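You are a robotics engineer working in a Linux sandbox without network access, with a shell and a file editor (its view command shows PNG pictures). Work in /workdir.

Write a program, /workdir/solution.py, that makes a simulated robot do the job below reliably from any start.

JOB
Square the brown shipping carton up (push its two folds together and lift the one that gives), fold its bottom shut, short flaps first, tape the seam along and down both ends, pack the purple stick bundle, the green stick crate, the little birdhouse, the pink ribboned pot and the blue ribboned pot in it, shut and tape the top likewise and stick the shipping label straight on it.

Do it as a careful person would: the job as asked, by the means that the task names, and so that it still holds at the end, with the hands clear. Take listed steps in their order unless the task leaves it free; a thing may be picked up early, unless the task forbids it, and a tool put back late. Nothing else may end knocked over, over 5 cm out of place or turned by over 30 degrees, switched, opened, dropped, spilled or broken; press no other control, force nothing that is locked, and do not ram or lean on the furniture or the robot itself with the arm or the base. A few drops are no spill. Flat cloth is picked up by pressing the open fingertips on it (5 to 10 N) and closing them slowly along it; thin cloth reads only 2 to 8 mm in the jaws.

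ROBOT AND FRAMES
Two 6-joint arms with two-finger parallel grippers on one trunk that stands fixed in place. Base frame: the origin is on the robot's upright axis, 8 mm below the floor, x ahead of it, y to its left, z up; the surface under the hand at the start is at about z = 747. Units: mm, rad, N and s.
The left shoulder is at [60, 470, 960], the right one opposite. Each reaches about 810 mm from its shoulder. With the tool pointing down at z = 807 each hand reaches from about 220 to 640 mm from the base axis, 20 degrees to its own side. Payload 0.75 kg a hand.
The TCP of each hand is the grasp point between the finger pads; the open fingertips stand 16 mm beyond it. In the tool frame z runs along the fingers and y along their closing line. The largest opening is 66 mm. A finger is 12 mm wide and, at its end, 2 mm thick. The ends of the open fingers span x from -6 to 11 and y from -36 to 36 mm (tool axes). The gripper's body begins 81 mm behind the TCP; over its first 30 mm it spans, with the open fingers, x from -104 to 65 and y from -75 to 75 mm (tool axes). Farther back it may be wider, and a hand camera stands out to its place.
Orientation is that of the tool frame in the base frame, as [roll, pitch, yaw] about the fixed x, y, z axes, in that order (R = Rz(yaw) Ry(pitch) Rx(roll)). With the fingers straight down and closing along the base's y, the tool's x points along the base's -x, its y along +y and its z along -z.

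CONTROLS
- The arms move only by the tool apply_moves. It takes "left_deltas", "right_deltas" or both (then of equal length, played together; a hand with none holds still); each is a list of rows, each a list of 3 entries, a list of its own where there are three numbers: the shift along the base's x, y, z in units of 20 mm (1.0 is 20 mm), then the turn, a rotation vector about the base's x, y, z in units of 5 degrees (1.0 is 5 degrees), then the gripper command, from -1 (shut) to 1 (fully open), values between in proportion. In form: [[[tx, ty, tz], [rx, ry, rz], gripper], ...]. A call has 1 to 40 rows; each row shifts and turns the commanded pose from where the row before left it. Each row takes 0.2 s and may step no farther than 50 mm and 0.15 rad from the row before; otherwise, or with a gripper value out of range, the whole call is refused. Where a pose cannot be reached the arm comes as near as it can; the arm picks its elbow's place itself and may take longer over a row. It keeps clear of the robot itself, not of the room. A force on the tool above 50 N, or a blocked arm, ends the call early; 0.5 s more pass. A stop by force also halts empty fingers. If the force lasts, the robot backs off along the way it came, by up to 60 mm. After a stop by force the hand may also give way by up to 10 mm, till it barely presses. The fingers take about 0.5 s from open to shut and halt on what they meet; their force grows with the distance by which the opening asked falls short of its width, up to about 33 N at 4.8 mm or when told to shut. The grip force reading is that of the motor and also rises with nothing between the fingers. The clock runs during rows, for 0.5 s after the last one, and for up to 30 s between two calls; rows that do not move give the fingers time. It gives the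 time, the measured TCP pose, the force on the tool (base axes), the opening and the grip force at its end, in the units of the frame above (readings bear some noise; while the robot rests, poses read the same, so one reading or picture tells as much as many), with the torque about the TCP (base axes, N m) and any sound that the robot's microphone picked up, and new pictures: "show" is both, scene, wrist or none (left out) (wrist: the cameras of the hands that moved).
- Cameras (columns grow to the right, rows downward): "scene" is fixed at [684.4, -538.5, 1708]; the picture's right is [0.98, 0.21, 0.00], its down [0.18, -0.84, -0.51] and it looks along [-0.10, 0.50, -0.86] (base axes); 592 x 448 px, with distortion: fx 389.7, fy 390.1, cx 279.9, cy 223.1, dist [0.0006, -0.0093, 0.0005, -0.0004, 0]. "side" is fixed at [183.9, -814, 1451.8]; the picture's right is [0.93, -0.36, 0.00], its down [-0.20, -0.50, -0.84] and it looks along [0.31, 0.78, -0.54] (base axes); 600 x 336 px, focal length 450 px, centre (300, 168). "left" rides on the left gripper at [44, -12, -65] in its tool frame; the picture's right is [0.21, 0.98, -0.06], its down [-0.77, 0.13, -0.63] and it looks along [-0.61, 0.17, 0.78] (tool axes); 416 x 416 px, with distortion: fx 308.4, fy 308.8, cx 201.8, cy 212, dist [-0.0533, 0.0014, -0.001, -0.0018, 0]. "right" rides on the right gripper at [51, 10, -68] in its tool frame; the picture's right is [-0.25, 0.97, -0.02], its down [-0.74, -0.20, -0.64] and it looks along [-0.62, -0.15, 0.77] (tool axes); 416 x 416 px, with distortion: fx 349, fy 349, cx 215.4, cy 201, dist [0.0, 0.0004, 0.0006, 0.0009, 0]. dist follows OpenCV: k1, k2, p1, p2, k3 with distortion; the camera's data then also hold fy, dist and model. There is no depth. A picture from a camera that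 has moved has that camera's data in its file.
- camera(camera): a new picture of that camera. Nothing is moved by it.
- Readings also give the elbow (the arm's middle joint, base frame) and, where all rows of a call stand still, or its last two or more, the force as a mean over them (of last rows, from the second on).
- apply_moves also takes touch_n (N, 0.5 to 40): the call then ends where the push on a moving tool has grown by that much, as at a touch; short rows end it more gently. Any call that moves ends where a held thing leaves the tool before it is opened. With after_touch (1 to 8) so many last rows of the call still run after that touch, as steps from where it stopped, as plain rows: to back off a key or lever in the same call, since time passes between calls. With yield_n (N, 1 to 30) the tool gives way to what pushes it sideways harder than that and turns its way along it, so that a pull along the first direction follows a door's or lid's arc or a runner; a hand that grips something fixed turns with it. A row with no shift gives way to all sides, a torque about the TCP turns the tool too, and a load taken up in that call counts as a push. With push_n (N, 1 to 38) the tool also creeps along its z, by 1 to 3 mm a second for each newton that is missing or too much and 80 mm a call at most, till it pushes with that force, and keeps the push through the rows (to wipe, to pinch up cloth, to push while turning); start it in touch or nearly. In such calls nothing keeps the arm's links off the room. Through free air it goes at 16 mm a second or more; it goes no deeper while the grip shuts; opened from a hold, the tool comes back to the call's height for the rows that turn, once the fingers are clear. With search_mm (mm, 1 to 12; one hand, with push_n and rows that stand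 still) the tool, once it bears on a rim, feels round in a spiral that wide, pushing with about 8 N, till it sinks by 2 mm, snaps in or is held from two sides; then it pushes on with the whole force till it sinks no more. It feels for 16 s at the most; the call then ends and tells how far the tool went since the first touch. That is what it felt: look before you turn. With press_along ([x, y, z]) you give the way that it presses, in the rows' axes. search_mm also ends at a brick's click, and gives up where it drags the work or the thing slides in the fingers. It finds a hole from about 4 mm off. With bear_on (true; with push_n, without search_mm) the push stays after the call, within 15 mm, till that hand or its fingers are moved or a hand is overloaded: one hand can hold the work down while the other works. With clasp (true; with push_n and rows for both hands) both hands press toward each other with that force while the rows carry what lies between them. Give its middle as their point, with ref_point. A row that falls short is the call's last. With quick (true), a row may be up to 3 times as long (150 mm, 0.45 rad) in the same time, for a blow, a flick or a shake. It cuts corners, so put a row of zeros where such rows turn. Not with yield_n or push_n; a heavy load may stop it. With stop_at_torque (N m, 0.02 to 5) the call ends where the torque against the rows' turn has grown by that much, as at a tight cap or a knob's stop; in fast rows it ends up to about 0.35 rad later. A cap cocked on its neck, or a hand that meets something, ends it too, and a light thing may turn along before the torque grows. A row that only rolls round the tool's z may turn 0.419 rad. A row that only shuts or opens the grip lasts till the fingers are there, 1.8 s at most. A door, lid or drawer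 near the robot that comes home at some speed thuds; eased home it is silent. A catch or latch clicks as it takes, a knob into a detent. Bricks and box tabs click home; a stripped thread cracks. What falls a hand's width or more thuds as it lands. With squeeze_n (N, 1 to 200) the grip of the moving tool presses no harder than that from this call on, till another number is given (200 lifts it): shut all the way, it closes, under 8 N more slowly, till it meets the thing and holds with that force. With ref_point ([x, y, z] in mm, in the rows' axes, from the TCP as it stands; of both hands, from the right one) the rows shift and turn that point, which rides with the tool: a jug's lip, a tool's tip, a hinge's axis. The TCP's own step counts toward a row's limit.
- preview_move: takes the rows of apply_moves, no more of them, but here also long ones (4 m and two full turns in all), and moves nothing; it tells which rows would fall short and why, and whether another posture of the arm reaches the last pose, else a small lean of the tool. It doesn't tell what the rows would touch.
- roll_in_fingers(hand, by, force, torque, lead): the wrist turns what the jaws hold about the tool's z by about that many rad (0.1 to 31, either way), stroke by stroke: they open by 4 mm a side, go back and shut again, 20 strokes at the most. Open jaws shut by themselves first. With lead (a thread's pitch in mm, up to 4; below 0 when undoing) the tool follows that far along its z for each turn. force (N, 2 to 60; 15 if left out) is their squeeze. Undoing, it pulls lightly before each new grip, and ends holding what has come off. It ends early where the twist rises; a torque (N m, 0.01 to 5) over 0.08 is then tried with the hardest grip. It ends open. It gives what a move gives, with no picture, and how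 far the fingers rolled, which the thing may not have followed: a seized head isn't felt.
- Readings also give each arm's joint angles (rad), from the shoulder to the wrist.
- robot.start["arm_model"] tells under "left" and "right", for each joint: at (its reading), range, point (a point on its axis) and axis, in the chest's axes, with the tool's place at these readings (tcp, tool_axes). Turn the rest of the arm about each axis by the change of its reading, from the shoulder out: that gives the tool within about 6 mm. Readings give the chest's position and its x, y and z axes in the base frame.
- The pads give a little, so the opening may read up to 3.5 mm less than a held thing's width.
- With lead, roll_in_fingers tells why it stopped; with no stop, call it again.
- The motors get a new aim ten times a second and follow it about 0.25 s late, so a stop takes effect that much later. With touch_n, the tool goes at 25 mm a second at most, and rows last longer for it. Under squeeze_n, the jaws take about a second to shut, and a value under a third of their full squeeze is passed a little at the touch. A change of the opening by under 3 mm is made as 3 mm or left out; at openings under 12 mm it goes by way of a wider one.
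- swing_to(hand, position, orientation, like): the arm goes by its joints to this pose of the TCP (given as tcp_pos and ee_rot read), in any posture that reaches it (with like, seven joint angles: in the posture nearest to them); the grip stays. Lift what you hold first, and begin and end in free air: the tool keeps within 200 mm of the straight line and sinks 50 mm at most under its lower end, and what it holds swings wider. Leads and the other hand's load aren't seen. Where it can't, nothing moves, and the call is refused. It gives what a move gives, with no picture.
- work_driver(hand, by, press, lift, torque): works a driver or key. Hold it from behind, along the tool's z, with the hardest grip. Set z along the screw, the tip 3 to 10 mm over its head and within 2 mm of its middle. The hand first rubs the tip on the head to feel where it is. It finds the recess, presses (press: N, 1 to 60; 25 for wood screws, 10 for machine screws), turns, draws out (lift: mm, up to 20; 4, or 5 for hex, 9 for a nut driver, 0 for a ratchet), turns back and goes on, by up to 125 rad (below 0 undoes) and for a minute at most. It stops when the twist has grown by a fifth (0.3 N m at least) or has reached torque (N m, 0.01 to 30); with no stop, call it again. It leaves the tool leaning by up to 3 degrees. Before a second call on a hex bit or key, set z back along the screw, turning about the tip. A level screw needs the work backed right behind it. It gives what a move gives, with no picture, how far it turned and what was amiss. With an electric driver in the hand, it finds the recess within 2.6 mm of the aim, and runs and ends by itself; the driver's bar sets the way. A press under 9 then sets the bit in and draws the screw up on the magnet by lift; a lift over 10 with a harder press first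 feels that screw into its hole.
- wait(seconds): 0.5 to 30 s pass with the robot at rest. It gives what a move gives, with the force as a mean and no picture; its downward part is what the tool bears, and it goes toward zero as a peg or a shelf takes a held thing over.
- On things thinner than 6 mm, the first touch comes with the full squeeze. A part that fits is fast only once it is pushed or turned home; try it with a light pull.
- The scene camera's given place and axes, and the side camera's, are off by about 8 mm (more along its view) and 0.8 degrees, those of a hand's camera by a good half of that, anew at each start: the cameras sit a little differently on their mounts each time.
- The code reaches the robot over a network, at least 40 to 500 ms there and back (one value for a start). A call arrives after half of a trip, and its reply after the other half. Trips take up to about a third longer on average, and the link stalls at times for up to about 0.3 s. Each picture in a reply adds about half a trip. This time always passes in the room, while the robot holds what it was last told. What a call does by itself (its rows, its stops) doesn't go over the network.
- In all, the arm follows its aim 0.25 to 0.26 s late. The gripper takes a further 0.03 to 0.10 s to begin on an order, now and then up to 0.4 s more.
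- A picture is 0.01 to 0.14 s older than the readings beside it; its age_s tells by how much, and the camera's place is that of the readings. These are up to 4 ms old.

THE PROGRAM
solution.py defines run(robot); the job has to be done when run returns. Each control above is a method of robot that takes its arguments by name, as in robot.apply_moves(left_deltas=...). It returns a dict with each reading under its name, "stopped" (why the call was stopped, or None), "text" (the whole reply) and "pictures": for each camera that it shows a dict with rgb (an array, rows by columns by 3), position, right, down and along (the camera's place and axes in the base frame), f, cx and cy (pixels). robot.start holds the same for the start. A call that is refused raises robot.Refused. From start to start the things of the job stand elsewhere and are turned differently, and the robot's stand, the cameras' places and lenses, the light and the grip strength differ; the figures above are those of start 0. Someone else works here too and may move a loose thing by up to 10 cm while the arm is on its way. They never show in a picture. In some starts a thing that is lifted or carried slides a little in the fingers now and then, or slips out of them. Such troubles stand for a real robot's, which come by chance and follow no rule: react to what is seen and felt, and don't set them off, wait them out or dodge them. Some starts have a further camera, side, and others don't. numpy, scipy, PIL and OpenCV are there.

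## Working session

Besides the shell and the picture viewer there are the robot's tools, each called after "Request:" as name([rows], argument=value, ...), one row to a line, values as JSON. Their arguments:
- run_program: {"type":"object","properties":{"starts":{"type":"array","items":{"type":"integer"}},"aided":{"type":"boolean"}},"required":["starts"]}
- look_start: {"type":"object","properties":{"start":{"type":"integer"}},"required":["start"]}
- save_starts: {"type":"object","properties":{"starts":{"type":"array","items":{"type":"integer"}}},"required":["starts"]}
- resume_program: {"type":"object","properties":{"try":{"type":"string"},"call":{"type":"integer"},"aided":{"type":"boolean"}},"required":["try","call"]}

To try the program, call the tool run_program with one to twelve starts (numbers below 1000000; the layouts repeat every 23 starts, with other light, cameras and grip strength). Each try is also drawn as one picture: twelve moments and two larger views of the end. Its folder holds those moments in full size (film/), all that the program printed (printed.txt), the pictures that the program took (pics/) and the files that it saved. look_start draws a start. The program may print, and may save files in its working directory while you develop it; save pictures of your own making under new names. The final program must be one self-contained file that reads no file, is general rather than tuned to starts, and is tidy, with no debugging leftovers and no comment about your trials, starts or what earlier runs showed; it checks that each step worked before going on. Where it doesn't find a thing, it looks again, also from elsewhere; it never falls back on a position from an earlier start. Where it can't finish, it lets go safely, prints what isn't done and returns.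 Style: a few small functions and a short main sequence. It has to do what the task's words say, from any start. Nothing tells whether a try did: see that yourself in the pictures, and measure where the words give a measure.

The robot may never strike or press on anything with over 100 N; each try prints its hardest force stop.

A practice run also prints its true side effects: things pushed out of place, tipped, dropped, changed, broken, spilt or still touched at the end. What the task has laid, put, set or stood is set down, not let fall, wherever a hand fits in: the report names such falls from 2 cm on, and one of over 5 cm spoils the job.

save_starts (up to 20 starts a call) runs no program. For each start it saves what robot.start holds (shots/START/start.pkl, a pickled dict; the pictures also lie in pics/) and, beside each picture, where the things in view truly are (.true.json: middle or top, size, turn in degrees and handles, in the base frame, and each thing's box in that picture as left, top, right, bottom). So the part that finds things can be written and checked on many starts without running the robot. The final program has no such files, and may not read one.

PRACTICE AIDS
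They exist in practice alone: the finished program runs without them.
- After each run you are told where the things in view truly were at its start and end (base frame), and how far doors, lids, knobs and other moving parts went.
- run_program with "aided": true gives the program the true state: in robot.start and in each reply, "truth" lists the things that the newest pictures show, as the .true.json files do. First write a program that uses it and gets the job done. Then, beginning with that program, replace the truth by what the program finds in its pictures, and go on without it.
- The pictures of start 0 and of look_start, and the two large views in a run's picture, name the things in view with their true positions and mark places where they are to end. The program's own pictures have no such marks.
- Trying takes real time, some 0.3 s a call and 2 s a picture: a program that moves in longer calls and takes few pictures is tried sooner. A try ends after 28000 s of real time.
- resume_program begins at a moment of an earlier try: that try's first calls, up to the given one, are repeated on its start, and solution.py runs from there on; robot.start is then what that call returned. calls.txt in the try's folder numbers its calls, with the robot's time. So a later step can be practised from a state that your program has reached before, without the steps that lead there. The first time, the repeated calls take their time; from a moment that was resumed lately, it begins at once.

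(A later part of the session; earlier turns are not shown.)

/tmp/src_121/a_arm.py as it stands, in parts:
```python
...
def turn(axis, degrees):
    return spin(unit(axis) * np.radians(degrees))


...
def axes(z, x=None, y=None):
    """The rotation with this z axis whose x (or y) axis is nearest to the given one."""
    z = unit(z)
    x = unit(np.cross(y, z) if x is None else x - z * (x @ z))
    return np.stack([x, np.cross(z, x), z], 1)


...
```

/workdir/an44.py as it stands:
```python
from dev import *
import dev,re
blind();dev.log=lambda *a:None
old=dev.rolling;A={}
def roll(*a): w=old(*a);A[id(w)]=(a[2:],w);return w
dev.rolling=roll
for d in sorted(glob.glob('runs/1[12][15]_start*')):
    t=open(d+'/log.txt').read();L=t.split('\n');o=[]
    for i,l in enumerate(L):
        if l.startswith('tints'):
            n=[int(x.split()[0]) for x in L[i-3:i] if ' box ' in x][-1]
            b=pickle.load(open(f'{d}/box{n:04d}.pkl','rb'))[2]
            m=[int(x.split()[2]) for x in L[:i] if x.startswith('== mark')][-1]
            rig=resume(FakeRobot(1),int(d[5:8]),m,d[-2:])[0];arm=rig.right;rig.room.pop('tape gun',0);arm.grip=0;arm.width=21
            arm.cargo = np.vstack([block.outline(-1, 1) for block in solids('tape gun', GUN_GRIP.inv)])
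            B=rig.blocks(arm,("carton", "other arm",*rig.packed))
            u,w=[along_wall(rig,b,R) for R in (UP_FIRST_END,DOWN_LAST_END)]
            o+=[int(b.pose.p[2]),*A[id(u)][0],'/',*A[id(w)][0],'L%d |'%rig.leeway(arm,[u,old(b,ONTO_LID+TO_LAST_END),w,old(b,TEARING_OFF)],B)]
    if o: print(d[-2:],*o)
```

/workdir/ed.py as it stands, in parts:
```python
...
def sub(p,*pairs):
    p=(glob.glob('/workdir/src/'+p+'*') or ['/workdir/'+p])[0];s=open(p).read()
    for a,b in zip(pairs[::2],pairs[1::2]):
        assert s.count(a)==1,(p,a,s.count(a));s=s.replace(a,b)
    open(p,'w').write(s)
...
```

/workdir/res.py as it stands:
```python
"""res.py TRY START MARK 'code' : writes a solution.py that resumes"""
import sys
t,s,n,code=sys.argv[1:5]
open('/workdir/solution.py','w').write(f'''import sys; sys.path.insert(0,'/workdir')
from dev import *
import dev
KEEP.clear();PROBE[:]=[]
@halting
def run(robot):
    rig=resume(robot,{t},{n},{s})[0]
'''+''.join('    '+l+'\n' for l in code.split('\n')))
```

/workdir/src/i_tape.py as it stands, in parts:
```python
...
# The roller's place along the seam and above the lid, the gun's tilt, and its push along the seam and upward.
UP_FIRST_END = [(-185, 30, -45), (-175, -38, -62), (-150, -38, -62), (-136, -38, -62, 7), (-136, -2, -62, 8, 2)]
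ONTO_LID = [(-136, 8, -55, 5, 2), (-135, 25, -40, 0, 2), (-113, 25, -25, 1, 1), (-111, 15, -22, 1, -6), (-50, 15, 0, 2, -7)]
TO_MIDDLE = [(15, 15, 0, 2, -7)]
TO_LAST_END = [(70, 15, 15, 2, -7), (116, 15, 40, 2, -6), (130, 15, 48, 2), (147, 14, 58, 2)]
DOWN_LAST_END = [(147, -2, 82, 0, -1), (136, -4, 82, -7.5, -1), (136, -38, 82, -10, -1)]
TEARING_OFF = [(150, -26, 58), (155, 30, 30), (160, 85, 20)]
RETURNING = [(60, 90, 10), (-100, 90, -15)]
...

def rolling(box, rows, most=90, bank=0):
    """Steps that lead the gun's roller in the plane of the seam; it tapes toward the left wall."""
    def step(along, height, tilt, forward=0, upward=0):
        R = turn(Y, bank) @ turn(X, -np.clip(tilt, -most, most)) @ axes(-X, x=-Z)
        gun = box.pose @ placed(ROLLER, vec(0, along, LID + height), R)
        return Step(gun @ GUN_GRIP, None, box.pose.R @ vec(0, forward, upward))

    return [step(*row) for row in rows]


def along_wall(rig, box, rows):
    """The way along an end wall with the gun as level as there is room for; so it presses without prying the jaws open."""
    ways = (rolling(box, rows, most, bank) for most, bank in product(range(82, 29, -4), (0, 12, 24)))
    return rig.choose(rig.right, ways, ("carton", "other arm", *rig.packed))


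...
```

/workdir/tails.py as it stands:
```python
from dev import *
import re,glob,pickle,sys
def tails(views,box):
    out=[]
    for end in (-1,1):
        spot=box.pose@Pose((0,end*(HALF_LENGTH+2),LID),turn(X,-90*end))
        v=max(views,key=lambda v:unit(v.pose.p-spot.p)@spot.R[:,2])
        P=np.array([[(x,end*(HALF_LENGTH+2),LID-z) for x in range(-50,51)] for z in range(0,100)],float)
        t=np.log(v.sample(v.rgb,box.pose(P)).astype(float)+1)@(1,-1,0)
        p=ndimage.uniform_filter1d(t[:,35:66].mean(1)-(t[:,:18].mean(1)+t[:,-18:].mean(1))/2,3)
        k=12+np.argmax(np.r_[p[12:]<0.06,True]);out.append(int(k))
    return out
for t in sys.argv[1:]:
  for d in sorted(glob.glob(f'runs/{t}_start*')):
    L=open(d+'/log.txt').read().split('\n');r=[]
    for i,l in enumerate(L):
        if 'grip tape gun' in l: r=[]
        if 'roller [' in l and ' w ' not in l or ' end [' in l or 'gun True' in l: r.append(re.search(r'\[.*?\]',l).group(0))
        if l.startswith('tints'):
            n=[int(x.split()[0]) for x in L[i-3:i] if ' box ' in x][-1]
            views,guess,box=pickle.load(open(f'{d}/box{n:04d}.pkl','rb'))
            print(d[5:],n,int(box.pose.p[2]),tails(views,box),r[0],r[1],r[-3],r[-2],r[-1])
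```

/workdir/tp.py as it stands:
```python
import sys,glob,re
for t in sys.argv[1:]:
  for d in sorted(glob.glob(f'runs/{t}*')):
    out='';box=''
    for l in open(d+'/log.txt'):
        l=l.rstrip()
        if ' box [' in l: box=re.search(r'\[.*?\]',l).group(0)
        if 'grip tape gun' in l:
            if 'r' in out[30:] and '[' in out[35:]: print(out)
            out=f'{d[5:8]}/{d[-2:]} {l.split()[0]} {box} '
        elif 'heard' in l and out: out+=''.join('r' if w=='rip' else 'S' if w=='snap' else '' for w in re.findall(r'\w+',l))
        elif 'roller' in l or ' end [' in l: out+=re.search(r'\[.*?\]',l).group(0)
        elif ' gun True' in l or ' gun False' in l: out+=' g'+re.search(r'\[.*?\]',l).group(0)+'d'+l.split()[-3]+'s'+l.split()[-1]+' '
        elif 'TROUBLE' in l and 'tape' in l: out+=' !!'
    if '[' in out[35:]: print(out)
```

```bash
cd /workdir && python3 tp.py 124 127 128 | cut -c200-700; ls runs | tail -14; cat dev.py | sed -n 1,140p
```

```text
3 14][-7 23 14]rr[-3 73 14]rr[-4 124 9][-6 141 8][-5 157 5][-5 157 5][-4 153 -12]r[-3 126 -12][-4 123 -28][-3 122 -48][-3 122 -48][-5 153 -37][-3 157 26]S[-4 161 81] g[4 1 5]d-0s-1 
16]rr[-3 73 17]rr[-6 124 6][-6 139 7][-6 156 4][-6 156 4][-4 150 -10]r[-4 127 -11]r[-4 125 -30][-4 125 -48][-4 125 -48][-5 151 -37][-4 158 26]S[-5 160 81] g[7 -5 4]d-2s-8 
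123 -31]r[1 -113 0][1 -113 0][-1 -122 12][-1 -130 27][-2 -109 24]r[-3 -108 15]rrr[-5 -41 15][-5 -41 15]rr[-7 22 15][-7 22 15]rr[-3 75 16]rr[-4 123 6][-6 140 8][-5 157 4][-5 157 4][-4 150 -8][-4 132 -11][-4 132 -11][-6 150 -10][-5 126 -10][-5 126 -10][-6 151 -11]r[-4 120 -13][-4 120 -13][-3 120 -10][-3 113 -45][-3 113 -45][-4 120 -15]S[-2 110 -39][-2 110 -39][-3 115 -15][-2 106 -34][-2 106 -34] !![-35 138 21]
24 -4][-7 -124 -4]r[-7 -122 -30]r[-8 -114 0][-8 -114 0][-8 -123 12][-9 -130 27][-9 -109 24]r[-11 -108 15]rrr[-12 -41 15][-12 -41 15]rr[-14 23 15][-14 23 15]rr[-9 74 16]rr[-11 122 5][-11 139 7][-10 154 5][-10 154 5][-10 149 -9][-10 131 -10][-10 131 -10][-11 150 -8]r[-10 127 -11][-10 127 -11][-10 127 -12][-10 118 -47][-10 118 -47][-9 122 -15][-8 110 -39][-8 110 -39]S[-9 114 -15][-7 105 -34][-7 105 -34] !![-42 138 20]
 -118 -36][4 -118 -36] !![-28 -137 28]
121_start76
121_start77
121_start78
121_start79
121_start80
121_start84
122_start72
123_start72
124_start70
125_start70
126_start70
127_start70
128_start70
129_start70
"""practice helpers: loads src/*.py into one namespace, adds logging and truth"""
import sys,glob,pickle,builtins,time,traceback
for _f in sorted(glob.glob('/workdir/src/*.py')): exec(compile(open(_f).read(),_f,'exec'))
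np.set_printoptions(precision=1,suppress=True,linewidth=200)
_log=None
def log(*a):
    global _log
    if _log is None: _log=open('log.txt','w')
    builtins.print(*a,file=_log,flush=True)
DOWN=axes(-Z,-X)
T={}
HALT=[1];KEEP=[1]
class Halt(Exception): pass
def halting(f):
    def g(robot):
        try: f(robot)
        except (Halt,Trouble) as e: log('HALT',repr(e),[l.lineno for l in traceback.extract_tb(e.__traceback__)])
    return g
class Spy:
    def __init__(s,robot): s._r=robot;s.start=robot.start;s.Refused=robot.Refused;s.n=0;s.upd(robot.start);s.last=robot.start
    def upd(s,r):
        for x in r.get('truth') or []: T[x['name'].replace('brown shipping carton ','').replace('brown shipping ','')]=dict(x,n=s.n)
    def __getattr__(s,k):
        def f(**kw):
            try: r=getattr(s._r,k)(**kw)
            except s.Refused as e: log('REFUSED',k,e,np.degrees(kw.get('like',0)),[np.degrees(s.last[a+'_joint angles']) for a in('left','right')],s.last['text'][-600:]);raise
            s.n+=1;s.upd(r)
            if 'clock' in r: s.last=r
            if r.get('stopped'):
                log('!! STOP call',s.n,r['stopped'][:110])
                if HALT and 'force' in r['stopped']: raise Halt()
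            for l in r['text'].split('\n'):
                if any(w in l.lower() for w in('sound','heard','thud','click','micro','short','reach')): log('  ~',s.n,l[:150])
            if k=='camera' and KEEP: pickle.dump(dict(pic=r['pictures'][kw['camera']],read={a:b for a,b in s.last.items() if a not in('pictures','arm_model','truth')},T=dict(T)),open(f"c{s.n:03d}_{kw['camera']}.pkl",'wb'))
            return r
        return f
def short(k): return ''.join(w[0] for w in k.split())
def state(rig,tag='',*pics):
    for p in pics: rig.robot.camera(camera=p)
    c=T.get('carton',{});n=rig.robot.n
    log('##',n,tag,[int(x) for x in c.get('centre',[])],c.get('yaw'),c.get('tilt'),'' if c.get('n')==n else '?',' '.join(f"{short(k)}={v['now']:.0f}{'' if v['n']==n else '?'}" for k,v in sorted(T.items(),key=lambda kv:kv[0].split()[1:]+kv[0].split()) if 'now' in v))
def rep(rig,tag='',*arms):
    for a in arms or rig.arms:
        log('  ',rig.robot.n,tag,a.name,a.pose.p,'err',a.pose.p-a.goal.p,'dq',np.degrees(a.motors-a.aim),'w',a.width,'F',rig.robot.last[a.name+'_contact_force'])
CAL={(19,'left'):([.4,-.6,0,-1.8,-1,2.2],[-.7,1.2,-4.3]),(19,'right'):([.2,.4,-.7,-.8,1.1,1.],[1.9,0,-1.0]),(5,'left'):([.7,.4,-.3,-2.2,.9,3],[4.3,2.1,1.7]),(5,'right'):([.2,0,.1,-1.5,3.4,-.4],[11.7,3.3,.4]),(3,'left'):([-1.1,.1,.1,3.7,1.7,-1.2],[7.4,-3.1,.4]),(3,'right'):([1,.2,-.1,-3.1,1.1,-1.3],[4.9,2,1.9])}
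def setup(robot,s=None):
    rig=Rig(Spy(robot))
    for a in rig.arms:
        if s is not None: a.offsets=np.radians(CAL[s,a.name][0]);a.base=Pose(a.mount+CAL[s,a.name][1])
        if robot.start[a.name+'_grip_force']>15: a.grip=0
    return rig
class FakeRobot:
    """kinematics only"""
    class Refused(Exception): pass
    def __init__(s,n):
        import json
        s.start=pickle.load(open(f'/workdir/shots/{n}/start.pkl','rb'));tr=[]
        for f in sorted(glob.glob(f'/workdir/shots/{n}/pics/*.true.json')):
            d=json.load(open(f));tr+=d if isinstance(d,list) else d['things']
        s.start['truth']=tr;s.fake=True
    def __getattr__(s,k):
        return lambda **kw:dict(s.start,stopped=None,text='',truth=[])
def dry(run,n):
    import os;os.makedirs('/tmp/dry',exist_ok=True);os.chdir('/tmp/dry')
    def note(self,reply):
        self.reply=reply
        for a in self.arms: a.motors=a.aim.copy()
        return reply
    def swing(self,arm,aim,command): arm.aim,arm.command,arm.sure=aim,command,True;arm.motors=aim.copy()
    Rig.note=note;Rig.swing=swing
    try: run(FakeRobot(n))
    finally: print(open('log.txt').read())
def qs(rig,tag=''): log('   q',tag,*[np.degrees(a.aim).round() for a in rig.arms])
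def thing(k): 
    t=T[k];log('   T',k,t['n'],t['centre'],t.get('yaw'),t.get('tilt'),t.get('handles',''),t.get('foot_top_z'))
PROBE=['side']
def probe(rig,tag=''):
    if isinstance(rig.robot._r,FakeRobot): return qs(rig,tag)
    if PROBE:
        state(rig,tag,*PROBE);log('      err',*[(a.pose.p-a.goal.p).round() for a in rig.arms],[a.width for a in rig.arms])
def steps(rig,ways,**k):
    for st in zip(*ways.values()): rig.move({a:[s] for a,s in zip(ways,st)},**k);probe(rig)
FLIP=[False]
def mark(rig,tag='',**extra):
    n=rig.robot.n;log('== mark',n,tag)
    pickle.dump(dict(rig={k:v for k,v in vars(rig).items() if k not in('robot','reply')},T=dict(T),extra=extra),open(f'mark{n}.pkl','wb'))
def resume(robot,tr,n,s='*'):
    d=pickle.load(open(glob.glob(f'/workdir/runs/{tr:03d}_start{s}/mark{n}.pkl')[0],'rb'));T.update(d['T'])
    if isinstance(robot,FakeRobot): robot.start['truth']=[]
    rig=Rig.__new__(Rig);vars(rig).update(d['rig']);rig.robot=Spy(robot);rig.robot.n=n;rig.heard=[];vars(rig).setdefault('sags',deque(SAGS))
    if rig.table and not hasattr(rig,'places'): height=rig.table.pose.p[2];exec(re.search(r'rig.places = .*\n.*',open('/workdir/src/e_sight.py').read())[0])
    return rig,d['extra']
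TN={'flat carton':'carton','tape gun':'red tape gun','label':'shipping label'}
def ints(v): return str(np.round(v).astype(int).tolist()).replace(',','')
def seen_log(rig,name,pose,fit,tag=""):
    t=T.get(TN.get(name,name));e=''
    if t and 'centre' in t:
        if name=='flat carton' and 'gauge' not in T: T['gauge']=dict(g=pose.p-t['centre']+Z*1.8)
        e='err '+ints((pose.p-t['centre']-T['gauge']['g'])[:2+(name=='label')])
    log(rig.robot.n,'saw'+tag,name,ints(pose.p),round(pose.yaw),'%.2f'%fit,e)
def carton_log(rig,guess,box,fit,views,tag=""):
    n=rig.robot.n;log(n,"near %.2f"%fit) if tag else log(n,'box',ints(box.pose.p),'moved',ints((box.pose.p-guess.pose.p)[:2]),'%.0f'%(box.pose@guess.pose.inv).yaw,'shear %.0f'%box.shear,ints(box.upper),'%.2f'%fit,len(views))
    if 'gauge' in T and views and not tag:
        W=[t['centre']+T['gauge']['g'] for k,t in T.items() if (k=='carton' or k.endswith('wall')) and t['n']>n-12]
        log('     true',*[f"{short(k)}={v['now']:.0f}" for k,v in sorted(T.items(),key=lambda kv:kv[0].split()[1:]+['blfr'.find(kv[0][0])*'x']) if 'now' in v and abs(v['now'])>1.5 and short(k) not in('lw','rw')],'walls off',*[ints(min((box.wall(i).p-w for i in range(4)),key=np.linalg.norm)) for w in W])
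    ims=[]
    for v in views:
        im=v.rgb.copy();cv2.drawContours(im,cv2.findContours(silhouette(v,box.panels()),cv2.RETR_LIST,cv2.CHAIN_APPROX_NONE)[0],-1,(0,255,0),1);ims.append(im)
    if ims: cv2.imwrite(f'box{n:04d}.jpg',np.hstack(ims)[...,::-1]);pickle.dump((views,guess,box),open(f'box{n:04d}.pkl','wb'))
def keep(rig,V,spots): pickle.dump(dict(V=V,T=T,arms=rig.arms,spots=spots),open('survey.pkl','wb'))
def fake(rig): return isinstance(rig.robot._r,FakeRobot)
def gun_in_hand(rig):
    if fake(rig) or 'gauge' not in T: return
    rig.robot.camera(camera='right');g=T['red tape gun'];P=(rig.right.pose@GUN_GRIP.inv).inv;c,h=P(np.array([g['centre'],g['handles'][0]])+T['gauge']['g']);d=c-h
    log('      gun',g['n']==rig.robot.n,'centre',ints(c),'dip %.0f swing %.0f'%(np.degrees(np.arctan2(d[2],d[0])),np.degrees(np.arctan2(d[1],d[0]))-10.4))
def stowed_log(rig,arm,name):
    if fake(rig) or 'gauge' not in T: return
    rig.robot.camera(camera=arm.name);t=T[name];log('   stowed',t['n']==rig.robot.n,ints(t['centre']+T['gauge']['g']-rig.things[name].p),'tilt',t.get('tilt'))
def job(rig,first=0,last=99):
    for k,(what,step) in list(enumerate(JOB))[first:last]:
        t=time.time();persist(rig,step,rig.arms);mark(rig,f'{k} {what} %.0fs clock %.0f'%(time.time()-t,rig.robot.last['clock']))
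def blind():
    """dry runs: kinematics only, things are where they are thought to be"""
    g=globals()
    def note(self,reply):
        self.reply=reply
        for a in self.arms: a.motors=a.aim.copy();a.width=a.grip or 21
        self.heard=['rip']
        return reply
    def swing(self,arm,aim,command): arm.aim,arm.command,arm.sure=aim,command,True;arm.motors=aim.copy()
    Rig.note=note;Rig.swing=swing;g['snap']=lambda rig,arm:None;g['probe']=lambda *a:0;g['see']=lambda rig,name,views=():rig.things[name]
    g['fit_carton']=lambda v,b,l:(b,1);g['glance']=lambda v,n,l:(l,1);g['fit_thing']=lambda v,n,s:(s[0],1,1);g['locate']=lambda v,n,s,r:(s,1);g['seen_log']=lambda *a:0;g['carton_log']=lambda rig,a,b,f,v,t=0:t or len(v) in(2,4) or log('   views',len(v));g['likeness']=lambda *a:1;g['strays']=lambda *a:[];g['tape_tints']=lambda *a:np.ones(3)
    for k in THINGS: THINGS[k]=THINGS[k]._replace(widths=(-1,99))
def trouble_log(rig):
    e=sys.exc_info()[1];TROUBLES.append(e)
    log('TROUBLE',e,[l.name+str(l.lineno) for l in traceback.extract_tb(e.__traceback__)][1:]);rig.robot.camera(camera='scene');mark(rig,'trouble')
    if len(TROUBLES)>MOST[0]: raise Halt()
TROUBLES=[];MOST=[5]
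View.opening=66
def stepwise():
```

```bash
cd /workdir && sed -n 140,200p dev.py && cat solution.py && cat whole.py && cat ed.py
```

```text
def stepwise():
    """braced moves step by step with forces logged"""
    g=globals();old=g['braced']
    def braced(rig,arm,way,*a,**pace):
        for step in steps_of(way):
            old(rig,arm,step,*a,**pace);probe(rig);log('      err F',*[ints(rig.robot.last[a.name+'_contact_force']) for a in rig.arms])
    g['braced']=braced
def dump(rig,x): pickle.dump(x,open(f'dump{rig.robot.n}.pkl','wb'))

def centred_log(rig,arm,name):
    if fake(rig): return
    e=(arm.pose.p-arm.goal.p)@arm.pose.R
    if name not in GOODS: return log('   lag',e)
    pose,fit,_=fit_thing([View(arm.camera, rig.robot.camera(camera=arm.name)["pictures"][arm.name])],name,[rig.things[name]]);log('   lag',e,'centred %.1f'%arm.pose.inv(pose.p)[1])
SETTLE=[]
def settle_log(rig,off,k):
    if k==0: SETTLE.clear()
    a=off[0];SETTLE.append(ints(np.degrees(a.motors-a.aim)[:5]*10))
    if k==3 and np.linalg.norm(a.pose.p-a.goal.p)>3: log('   unsettled',rig.robot.n,a.name,ints(a.pose.p-a.goal.p),*SETTLE)
def tape_watch():
    """logs the true carton and roller after each braced step with the gun"""
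    g=globals();old=g['braced']
    def braced(rig,arm,way,*a,**pace):
        if arm.held!='tape gun': return old(rig,arm,way,*a,**pace)
        for step in steps_of(way):
            old(rig,arm,step,*a,**pace);rig.robot.camera(camera='scene');B=rig.carton.pose.inv;G=T['gauge']['g'];c=T['carton'];u=T['red tape gun']
            P=(rig.right.pose@GUN_GRIP.inv).inv;cc,h=P(np.array([u['centre'],u['handles'][0]])+G);d=cc-h
            log('     w',rig.robot.n,'roller',ints(B(arm.pose(arm.contact))-Z*LID),'gun',ints(cc),'dip %.0f sw %.0f'%(np.degrees(np.arctan2(d[2],d[0])),np.degrees(np.arctan2(d[1],d[0]))-10.4),
                'box',ints(B(c['centre']+G)),c.get('yaw'),c.get('tilt'),c['n']==rig.robot.n,'left',ints(B(rig.left.pose.p)-Z*LID),'F',*[ints(B.R@rig.robot.last[a.name+'_contact_force']) for a in rig.arms],'ff',*[ints(B.R@a.force) for a in rig.arms])
    g['braced']=braced
import sys; sys.path.insert(0,'/workdir')
from dev import *
import dev
KEEP.clear();PROBE[:]=[]
@halting
def run(robot):
    rig=resume(robot,124,343,70)[0]
    tape_watch()
    dev.along_wall=lambda rig,box,rows:rolling(box,rows,*((70,24) if rows is DOWN_LAST_END else (62,24)))
    dev.MOST[0]=0
    tape_seam(rig,turning_space(rig, rig.carton.pose))
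import sys; sys.path.insert(0,'/workdir')
from dev import *
KEEP.clear();HALT.clear();PROBE[:]=[]
@halting
def run(robot):
    job(setup(robot))
import glob
def sub(p,*pairs):
    p=(glob.glob('/workdir/src/'+p+'*') or ['/workdir/'+p])[0];s=open(p).read()
    for a,b in zip(pairs[::2],pairs[1::2]):
        assert s.count(a)==1,(p,a,s.count(a));s=s.replace(a,b)
    open(p,'w').write(s)
def put(p,name,text):
    """replaces a top-level def"""
    import re
    p=(glob.glob('/workdir/src/'+p+'*') or ['/workdir/'+p])[0];s=open(p).read()
    m=re.search(r'^def '+name+r'\(.*?(?=\n+\S|\n*\Z)',s,re.S|re.M);assert m,name
    s=s[:m.start()]+text.strip('\n')+s[m.end():] if text else s[:m.start()].rstrip('\n')+s[m.end():]
    open(p,'w').write(s)
```

```bash
cd /workdir && python3 - <<'E'
from ed import *
sub('i_',
'[(-185, 30, -45), (-175, -38, -62), (-150, -38, -62), (-136, -38, -62, 7), (-136, -2, -62, 8, 2)]','[(-185, 30, -40), (-175, -36, -40), (-150, -36, -40), (-136, -36, -40, 8), (-136, -1, -40, 8, 2)]',
'[(-136, 8, -55, 5, 2), (-135, 25, -40, 0, 2), (-113, 25, -25, 1, 1), (-111, 15, -22, 1, -6)','[(-136, 9, -38, 4, 2), (-135, 25, -32, 0, 2), (-113, 25, -30, 1, 1), (-111, 15, -28, 1, -6)',
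'(147, 14, 58, 2)]','(147, 13, 55, 2)]',
'[(147, -2, 82, 0, -1), (136, -4, 82, -7.5, -1), (136, -38, 82, -10, -1)]','[(147, -3, 78, 0, -1), (136, -5, 78, -8, -1), (136, -38, 78, -9, -1)]',
'(150, -26, 58)','(150, -28, 52)',
'most=90, bank=0','most=90',
'''        R = turn(Y, bank) @ turn(X, -np.clip(tilt, -most, most)) @ axes(-X, x=-Z)''','''        R = turn(X, -np.clip(tilt, -most, most)) @ axes(-X, x=-Z)''',
'(rolling(box, rows, most, bank) for most, bank in product(range(82, 29, -4), (0, 12, 24)))','(rolling(box, rows, most) for most in range(78, 29, -4))',
'*rig.packed))','*rig.packed), least=-60)')
E
sed -i 's/return w$/return w/' an44.py; python3 an44.py; grep -n "platform\|feeder" src/*.py | head -20
```

```text
58 874 78 / 78 L23 | 790 78 / 54 L22 |
59 883 78 / 78 L28 | 799 34 / 58 L17 |
60 870 78 / 78 L29 | 786 78 / 54 L18 |
62 875 78 / 78 L28 | 791 78 / 54 L23 |
64 871 78 / 78 L28 | 787 78 / 54 L15 |
65 878 78 / 78 L28 | 794 34 / 58 L15 |
67 879 78 / 78 L29 | 795 78 / 66 L-25 |
68 877 78 / 78 L23 | 793 30 / 58 L10 |
69 889 78 / 78 L29 | 805 78 / 62 L16 |
70 885 78 / 78 L28 |
71 873 78 / 78 L28 | 873 78 / 78 L28 | 790 30 / 54 L6 |
72 886 78 / 78 L28 | 802 30 / 58 L7 |
73 872 78 / 78 L29 | 789 78 / 54 L21 |
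74 867 78 / 78 L23 | 783 30 / 54 L15 |
75 870 78 / 78 L25 | 787 78 / 54 L19 |
76 866 78 / 78 L28 | 782 34 / 50 L16 |
77 880 78 / 78 L29 | 797 78 / 58 L18 |
78 876 78 / 78 L28 | 876 78 / 78 L28 | 792 78 / 54 L24 |
79 884 78 / 78 L27 | 801 78 / 58 L16 |
80 873 78 / 78 L28 | 789 30 / 54 L2 |
84 880 78 / 78 L29 | 796 30 / 58 L0 |
src/k_label.py:38:    feeder = remember(rig, "label", rig.things["label"])
src/k_label.py:40:    rig.go(right, [right.goal + feeder.R @ shift for shift in PEELING], speed=40);log('   peeled',right.width,ints(np.degrees(np.arcsin(right.hold.R[1:,2]))))
```

```bash
cd /workdir && sed "s/1\[12\]\[15\]_start\*/1[12][15]_start[68][704]/" an44.py | sed "s/^            o+=.*/            o+=[{k:int(clearance(np.vstack([arm.body(*r) for r in arm.trace(W)[1]]),v)) for k,v in rig.room.items() if k not in ('carton','other arm',*rig.packed)} for W in (u,w) if b.pose.p[2]<840]+[int(100*arm.trace(u)[0])]/" > an46.py && python3 an46.py
python3 res.py 124 70 343 "tape_watch()
dev.MOST[0]=0
tape_seam(rig,turning_space(rig, rig.carton.pose))"
```

```text
60 29 {'table': 51, 'stand': 185, 'board': 37, 'label': 37} {'table': 51, 'stand': 18, 'board': 386, 'label': 416} 28
64 28 {'table': 51, 'stand': 183, 'board': 55, 'label': 15} {'table': 51, 'stand': 19, 'board': 335, 'label': 372} 28
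67 29 {'table': 51, 'stand': 189, 'board': 139, 'label': 145} {'table': 49, 'stand': -9, 'board': 551, 'label': 611} 28
80 28 {'table': 50, 'stand': 184, 'board': 177, 'label': 2} {'table': 51, 'stand': 21, 'board': 425, 'label': 382} 28
84 29 {'table': 50, 'stand': 179, 'board': 208, 'label': 0} {'table': 50, 'stand': 18, 'board': 408, 'label': 374} 29
```

Request:
resume_program(try="129_start70", call=343, aided=true)

```text
start 70: the program ran to its end; ended at 956 s after 97 calls; force stops 0; side effects: none; picture: runs/130_start70/film.png
truly, at the start (base frame, mm): brown shipping carton middle [472.0, 12.0, 752.0], turned -94.0 degrees; purple stick bundle middle [374.0, 332.0, 762.0], turned -7.0 degrees; brown shipping carton inside top [427.0, 15.0, 838.0], turned -94.0 degrees; green stick crate middle [583.0, 216.0, 766.0], turned -88.0 degrees; little birdhouse middle [483.0, 340.0, 781.0], turned -154.0 degrees; pink ribboned pot middle [639.0, 305.0, 780.0], turned -94.0 degrees; blue ribboned pot middle [352.0, 230.0, 780.0], turned 84.0 degrees; shipping label middle [643.0, -416.0, 825.0], turned -94.0 degrees; brown shipping carton back bottom flap middle [367.0, -151.0, 761.0], turned to 0.0 degrees (shut 90.0, open 0.0); brown shipping carton front bottom flap middle [378.0, 18.0, 752.0], turned to 0.0 degrees (shut 90.0, open 0.0); brown shipping carton left bottom flap middle [385.0, 53.0, 759.0], turned to 0.0 degrees (shut 90.0, open 0.0); brown shipping carton back wall middle [460.0, -157.0, 761.0], turned to 178.0 degrees (shut 90.0, open 0.0); brown shipping carton left wall middle [474.0, 47.0, 759.0], turned to 2.0 degrees (shut 90.0, open 0.0); brown shipping carton back top flap middle [554.0, -164.0, 761.0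], turned to 0.0 degrees (shut 90.0, open 0.0); brown shipping carton front top flap middle [566.0, 6.0, 752.0], turned to 0.0 degrees (shut 90.0, open 0.0); brown shipping carton left top flap middle [564.0, 41.0, 759.0], turned to 0.0 degrees (shut 90.0, open 0.0)
truly, at the end (base frame, mm): brown shipping carton middle [364.0, -105.0, 886.0], turned -39.0 degrees; purple stick bundle middle [374.0, 332.0, 762.0], turned -7.0 degrees; brown shipping carton inside top [419.0, -37.0, 931.0], turned -39.0 degrees; green stick crate middle [583.0, 216.0, 766.0], turned -88.0 degrees; little birdhouse middle [483.0, 340.0, 781.0], turned -154.0 degrees; pink ribboned pot middle [639.0, 305.0, 780.0], turned -94.0 degrees; blue ribboned pot middle [352.0, 230.0, 780.0], turned 84.0 degrees; shipping label middle [643.0, -416.0, 825.0], turned -94.0 degrees; brown shipping carton front bottom flap middle [392.0, -71.0, 937.0], turned to 90.2 degrees (shut 90.0, open 0.0); brown shipping carton left bottom flap middle [358.0, 12.0, 933.0], turned to 90.0 degrees (shut 90.0, open 0.0); brown shipping carton right bottom flap middle [480.0, -87.0, 933.0], turned to 90.0 degrees (shut 90.0, open 0.0); brown shipping carton left wall middle [325.0, 40.0, 886.0], turned to 89.9 degrees (shut 90.0, open 0.0); brown shipping carton back bottom flap middle [447.0, -3.0, 937.0], turned to 90.3 degrees (shut 90.0, open 0.0); brown shipping carton right wall middle [514.0, -114.0, 886.0], turned to 89.9 degrees (shut 90.0, open 0.0); brown shipping carton back wall middle [474.0, 30.0, 886.0], turned to 90.1 degrees (shut 90.0, open 0.0); brown shipping carton front top flap middle [365.0, -104.0, 793.0], turned to 1.5 degrees (shut 90.0, open 0.0)
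truly, parts that move: brown shipping carton back bottom flap turns from 90 (shut) to 0 (open) degrees: 0 at the start, 0 to 90.3 on the way, 90.3 at the end; brown shipping carton front bottom flap turns from 90 (shut) to 0 (open) degrees: 0 at the start, 0 to 90.3 on the way, 90.2 at the end; brown shipping carton left bottom flap turns from 90 (shut) to 0 (open) degrees: 0 at the start, 0 to 90 on the way, 90 at the end; brown shipping carton back wall turns from 90 (shut) to 0 (open) degrees: 178 at the start, 90 to 178 on the way, 90.1 at the end; brown shipping carton left wall turns from 90 (shut) to 0 (open) degrees: 2 at the start, 2 to 90 on the way, 89.9 at the end; brown shipping carton back top flap turns from 90 (shut) to 0 (open) degrees: 0 at the start, -1.4 to 0 on the way, -0.9 at the end; brown shipping carton front top flap turns from 90 (shut) to 0 (open) degrees: 0 at the start, 0 to 1.5 on the way, 1.5 at the end; brown shipping carton left top flap turns from 90 (shut) to 0 (open) degrees: 0 at the start, 0 to 0 on the way, 0 at the end
```

```bash
cd /workdir && grep -E ' w [0-9]|heard|tints' runs/130_start70/log.txt | sed -E 's/ box .*//; s/ +~ [0-9]+ heard://; s/ +w [0-9]+ roller//' | tr '\n' '|' ; python3 tails.py 130; grep -E ' box \[|TROUBLE|== mark' runs/115_start67/log.txt | tail -12
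```

```text
 [-3 -186 30] gun [1 1 -1] dip -2 sw 1| [-5 -175 -40] gun [1 1 -1] dip -1 sw 1| [-4 -150 -40] gun [1 0 -1] dip -1 sw 1| rip| [-2 -127 -37] gun [0 3 0] dip -2 sw 6| rip| [-1 -124 1] gun [-1 3 -1] dip -3 sw 8| [-1 -124 15] gun [0 4 0] dip -2 sw 8| [-3 -132 25] gun [2 1 -1] dip -3 sw 2| [-3 -109 26] gun [4 2 0] dip -2 sw 2| rip| [-3 -107 16] gun [4 0 0] dip -2 sw -0| rip, rip, rip, rip| [-6 -43 14] gun [2 -1 1] dip -2 sw -2| rip, rip| [-8 21 15] gun [2 -1 2] dip -2 sw -2| rip, rip| [-4 73 14] gun [1 1 4] dip 0 sw 0| rip, rip| [-5 122 8] gun [-1 3 5] dip 0 sw 4| [-6 140 7] gun [1 1 6] dip -1 sw -0| [-5 157 6] gun [1 1 6] dip -0 sw -1| [-5 151 -10] gun [3 2 6] dip -0 sw -1| rip| [-5 130 -13] gun [4 0 5] dip -1 sw -5| rip| [-5 126 -45] gun [3 -3 5] dip -1 sw -7| [-6 150 -34] gun [3 -4 5] dip -1 sw -7| [-5 155 25] gun [2 -3 4] dip -1 sw -8| snap| [-4 160 82] gun [2 -3 4] dip -1 sw -7|tints [23 23 22 20 19 18 18]|130_start70 440 885 [60, 56] [0 1 -1] [-1 -124 1] [-5 157 6] [-5 126 -45] [2 -3 4]
1061 box [394 -49 796] moved [-1 -2] -1 shear 0 [90 90 90 90] 0.98 2
TROUBLE no tape comes off the roll ['run_tape80', 'lay_tape57', 'expect_tape46', 'expect23']
== mark 1092 trouble
1112 box [319 6 796] moved [-75 54] -0 shear 0 [90 90 90 90] 0.97 2
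TROUBLE no tape comes off the roll ['run_tape79', 'lay_tape57', 'expect_tape46', 'expect23']
== mark 1148 trouble
TROUBLE no tape comes off the roll ['seal11', 'tape_seam92', 'persist58', 'run_tape79', 'lay_tape57', 'expect_tape46', 'expect23']
== mark 1165 trouble
1196 box [317 45 796] moved [-2 39] 13 shear 0 [90 90 88 90] 0.97 4
1273 box [316 45 796] moved [-1 0] 2 shear 0 [90 90 87 90] 0.95 4
TROUBLE the tape does not cover the seam and both ends ['seal11', 'tape_seam97', 'expect_tape46', 'expect23']
== mark 1274 trouble
```

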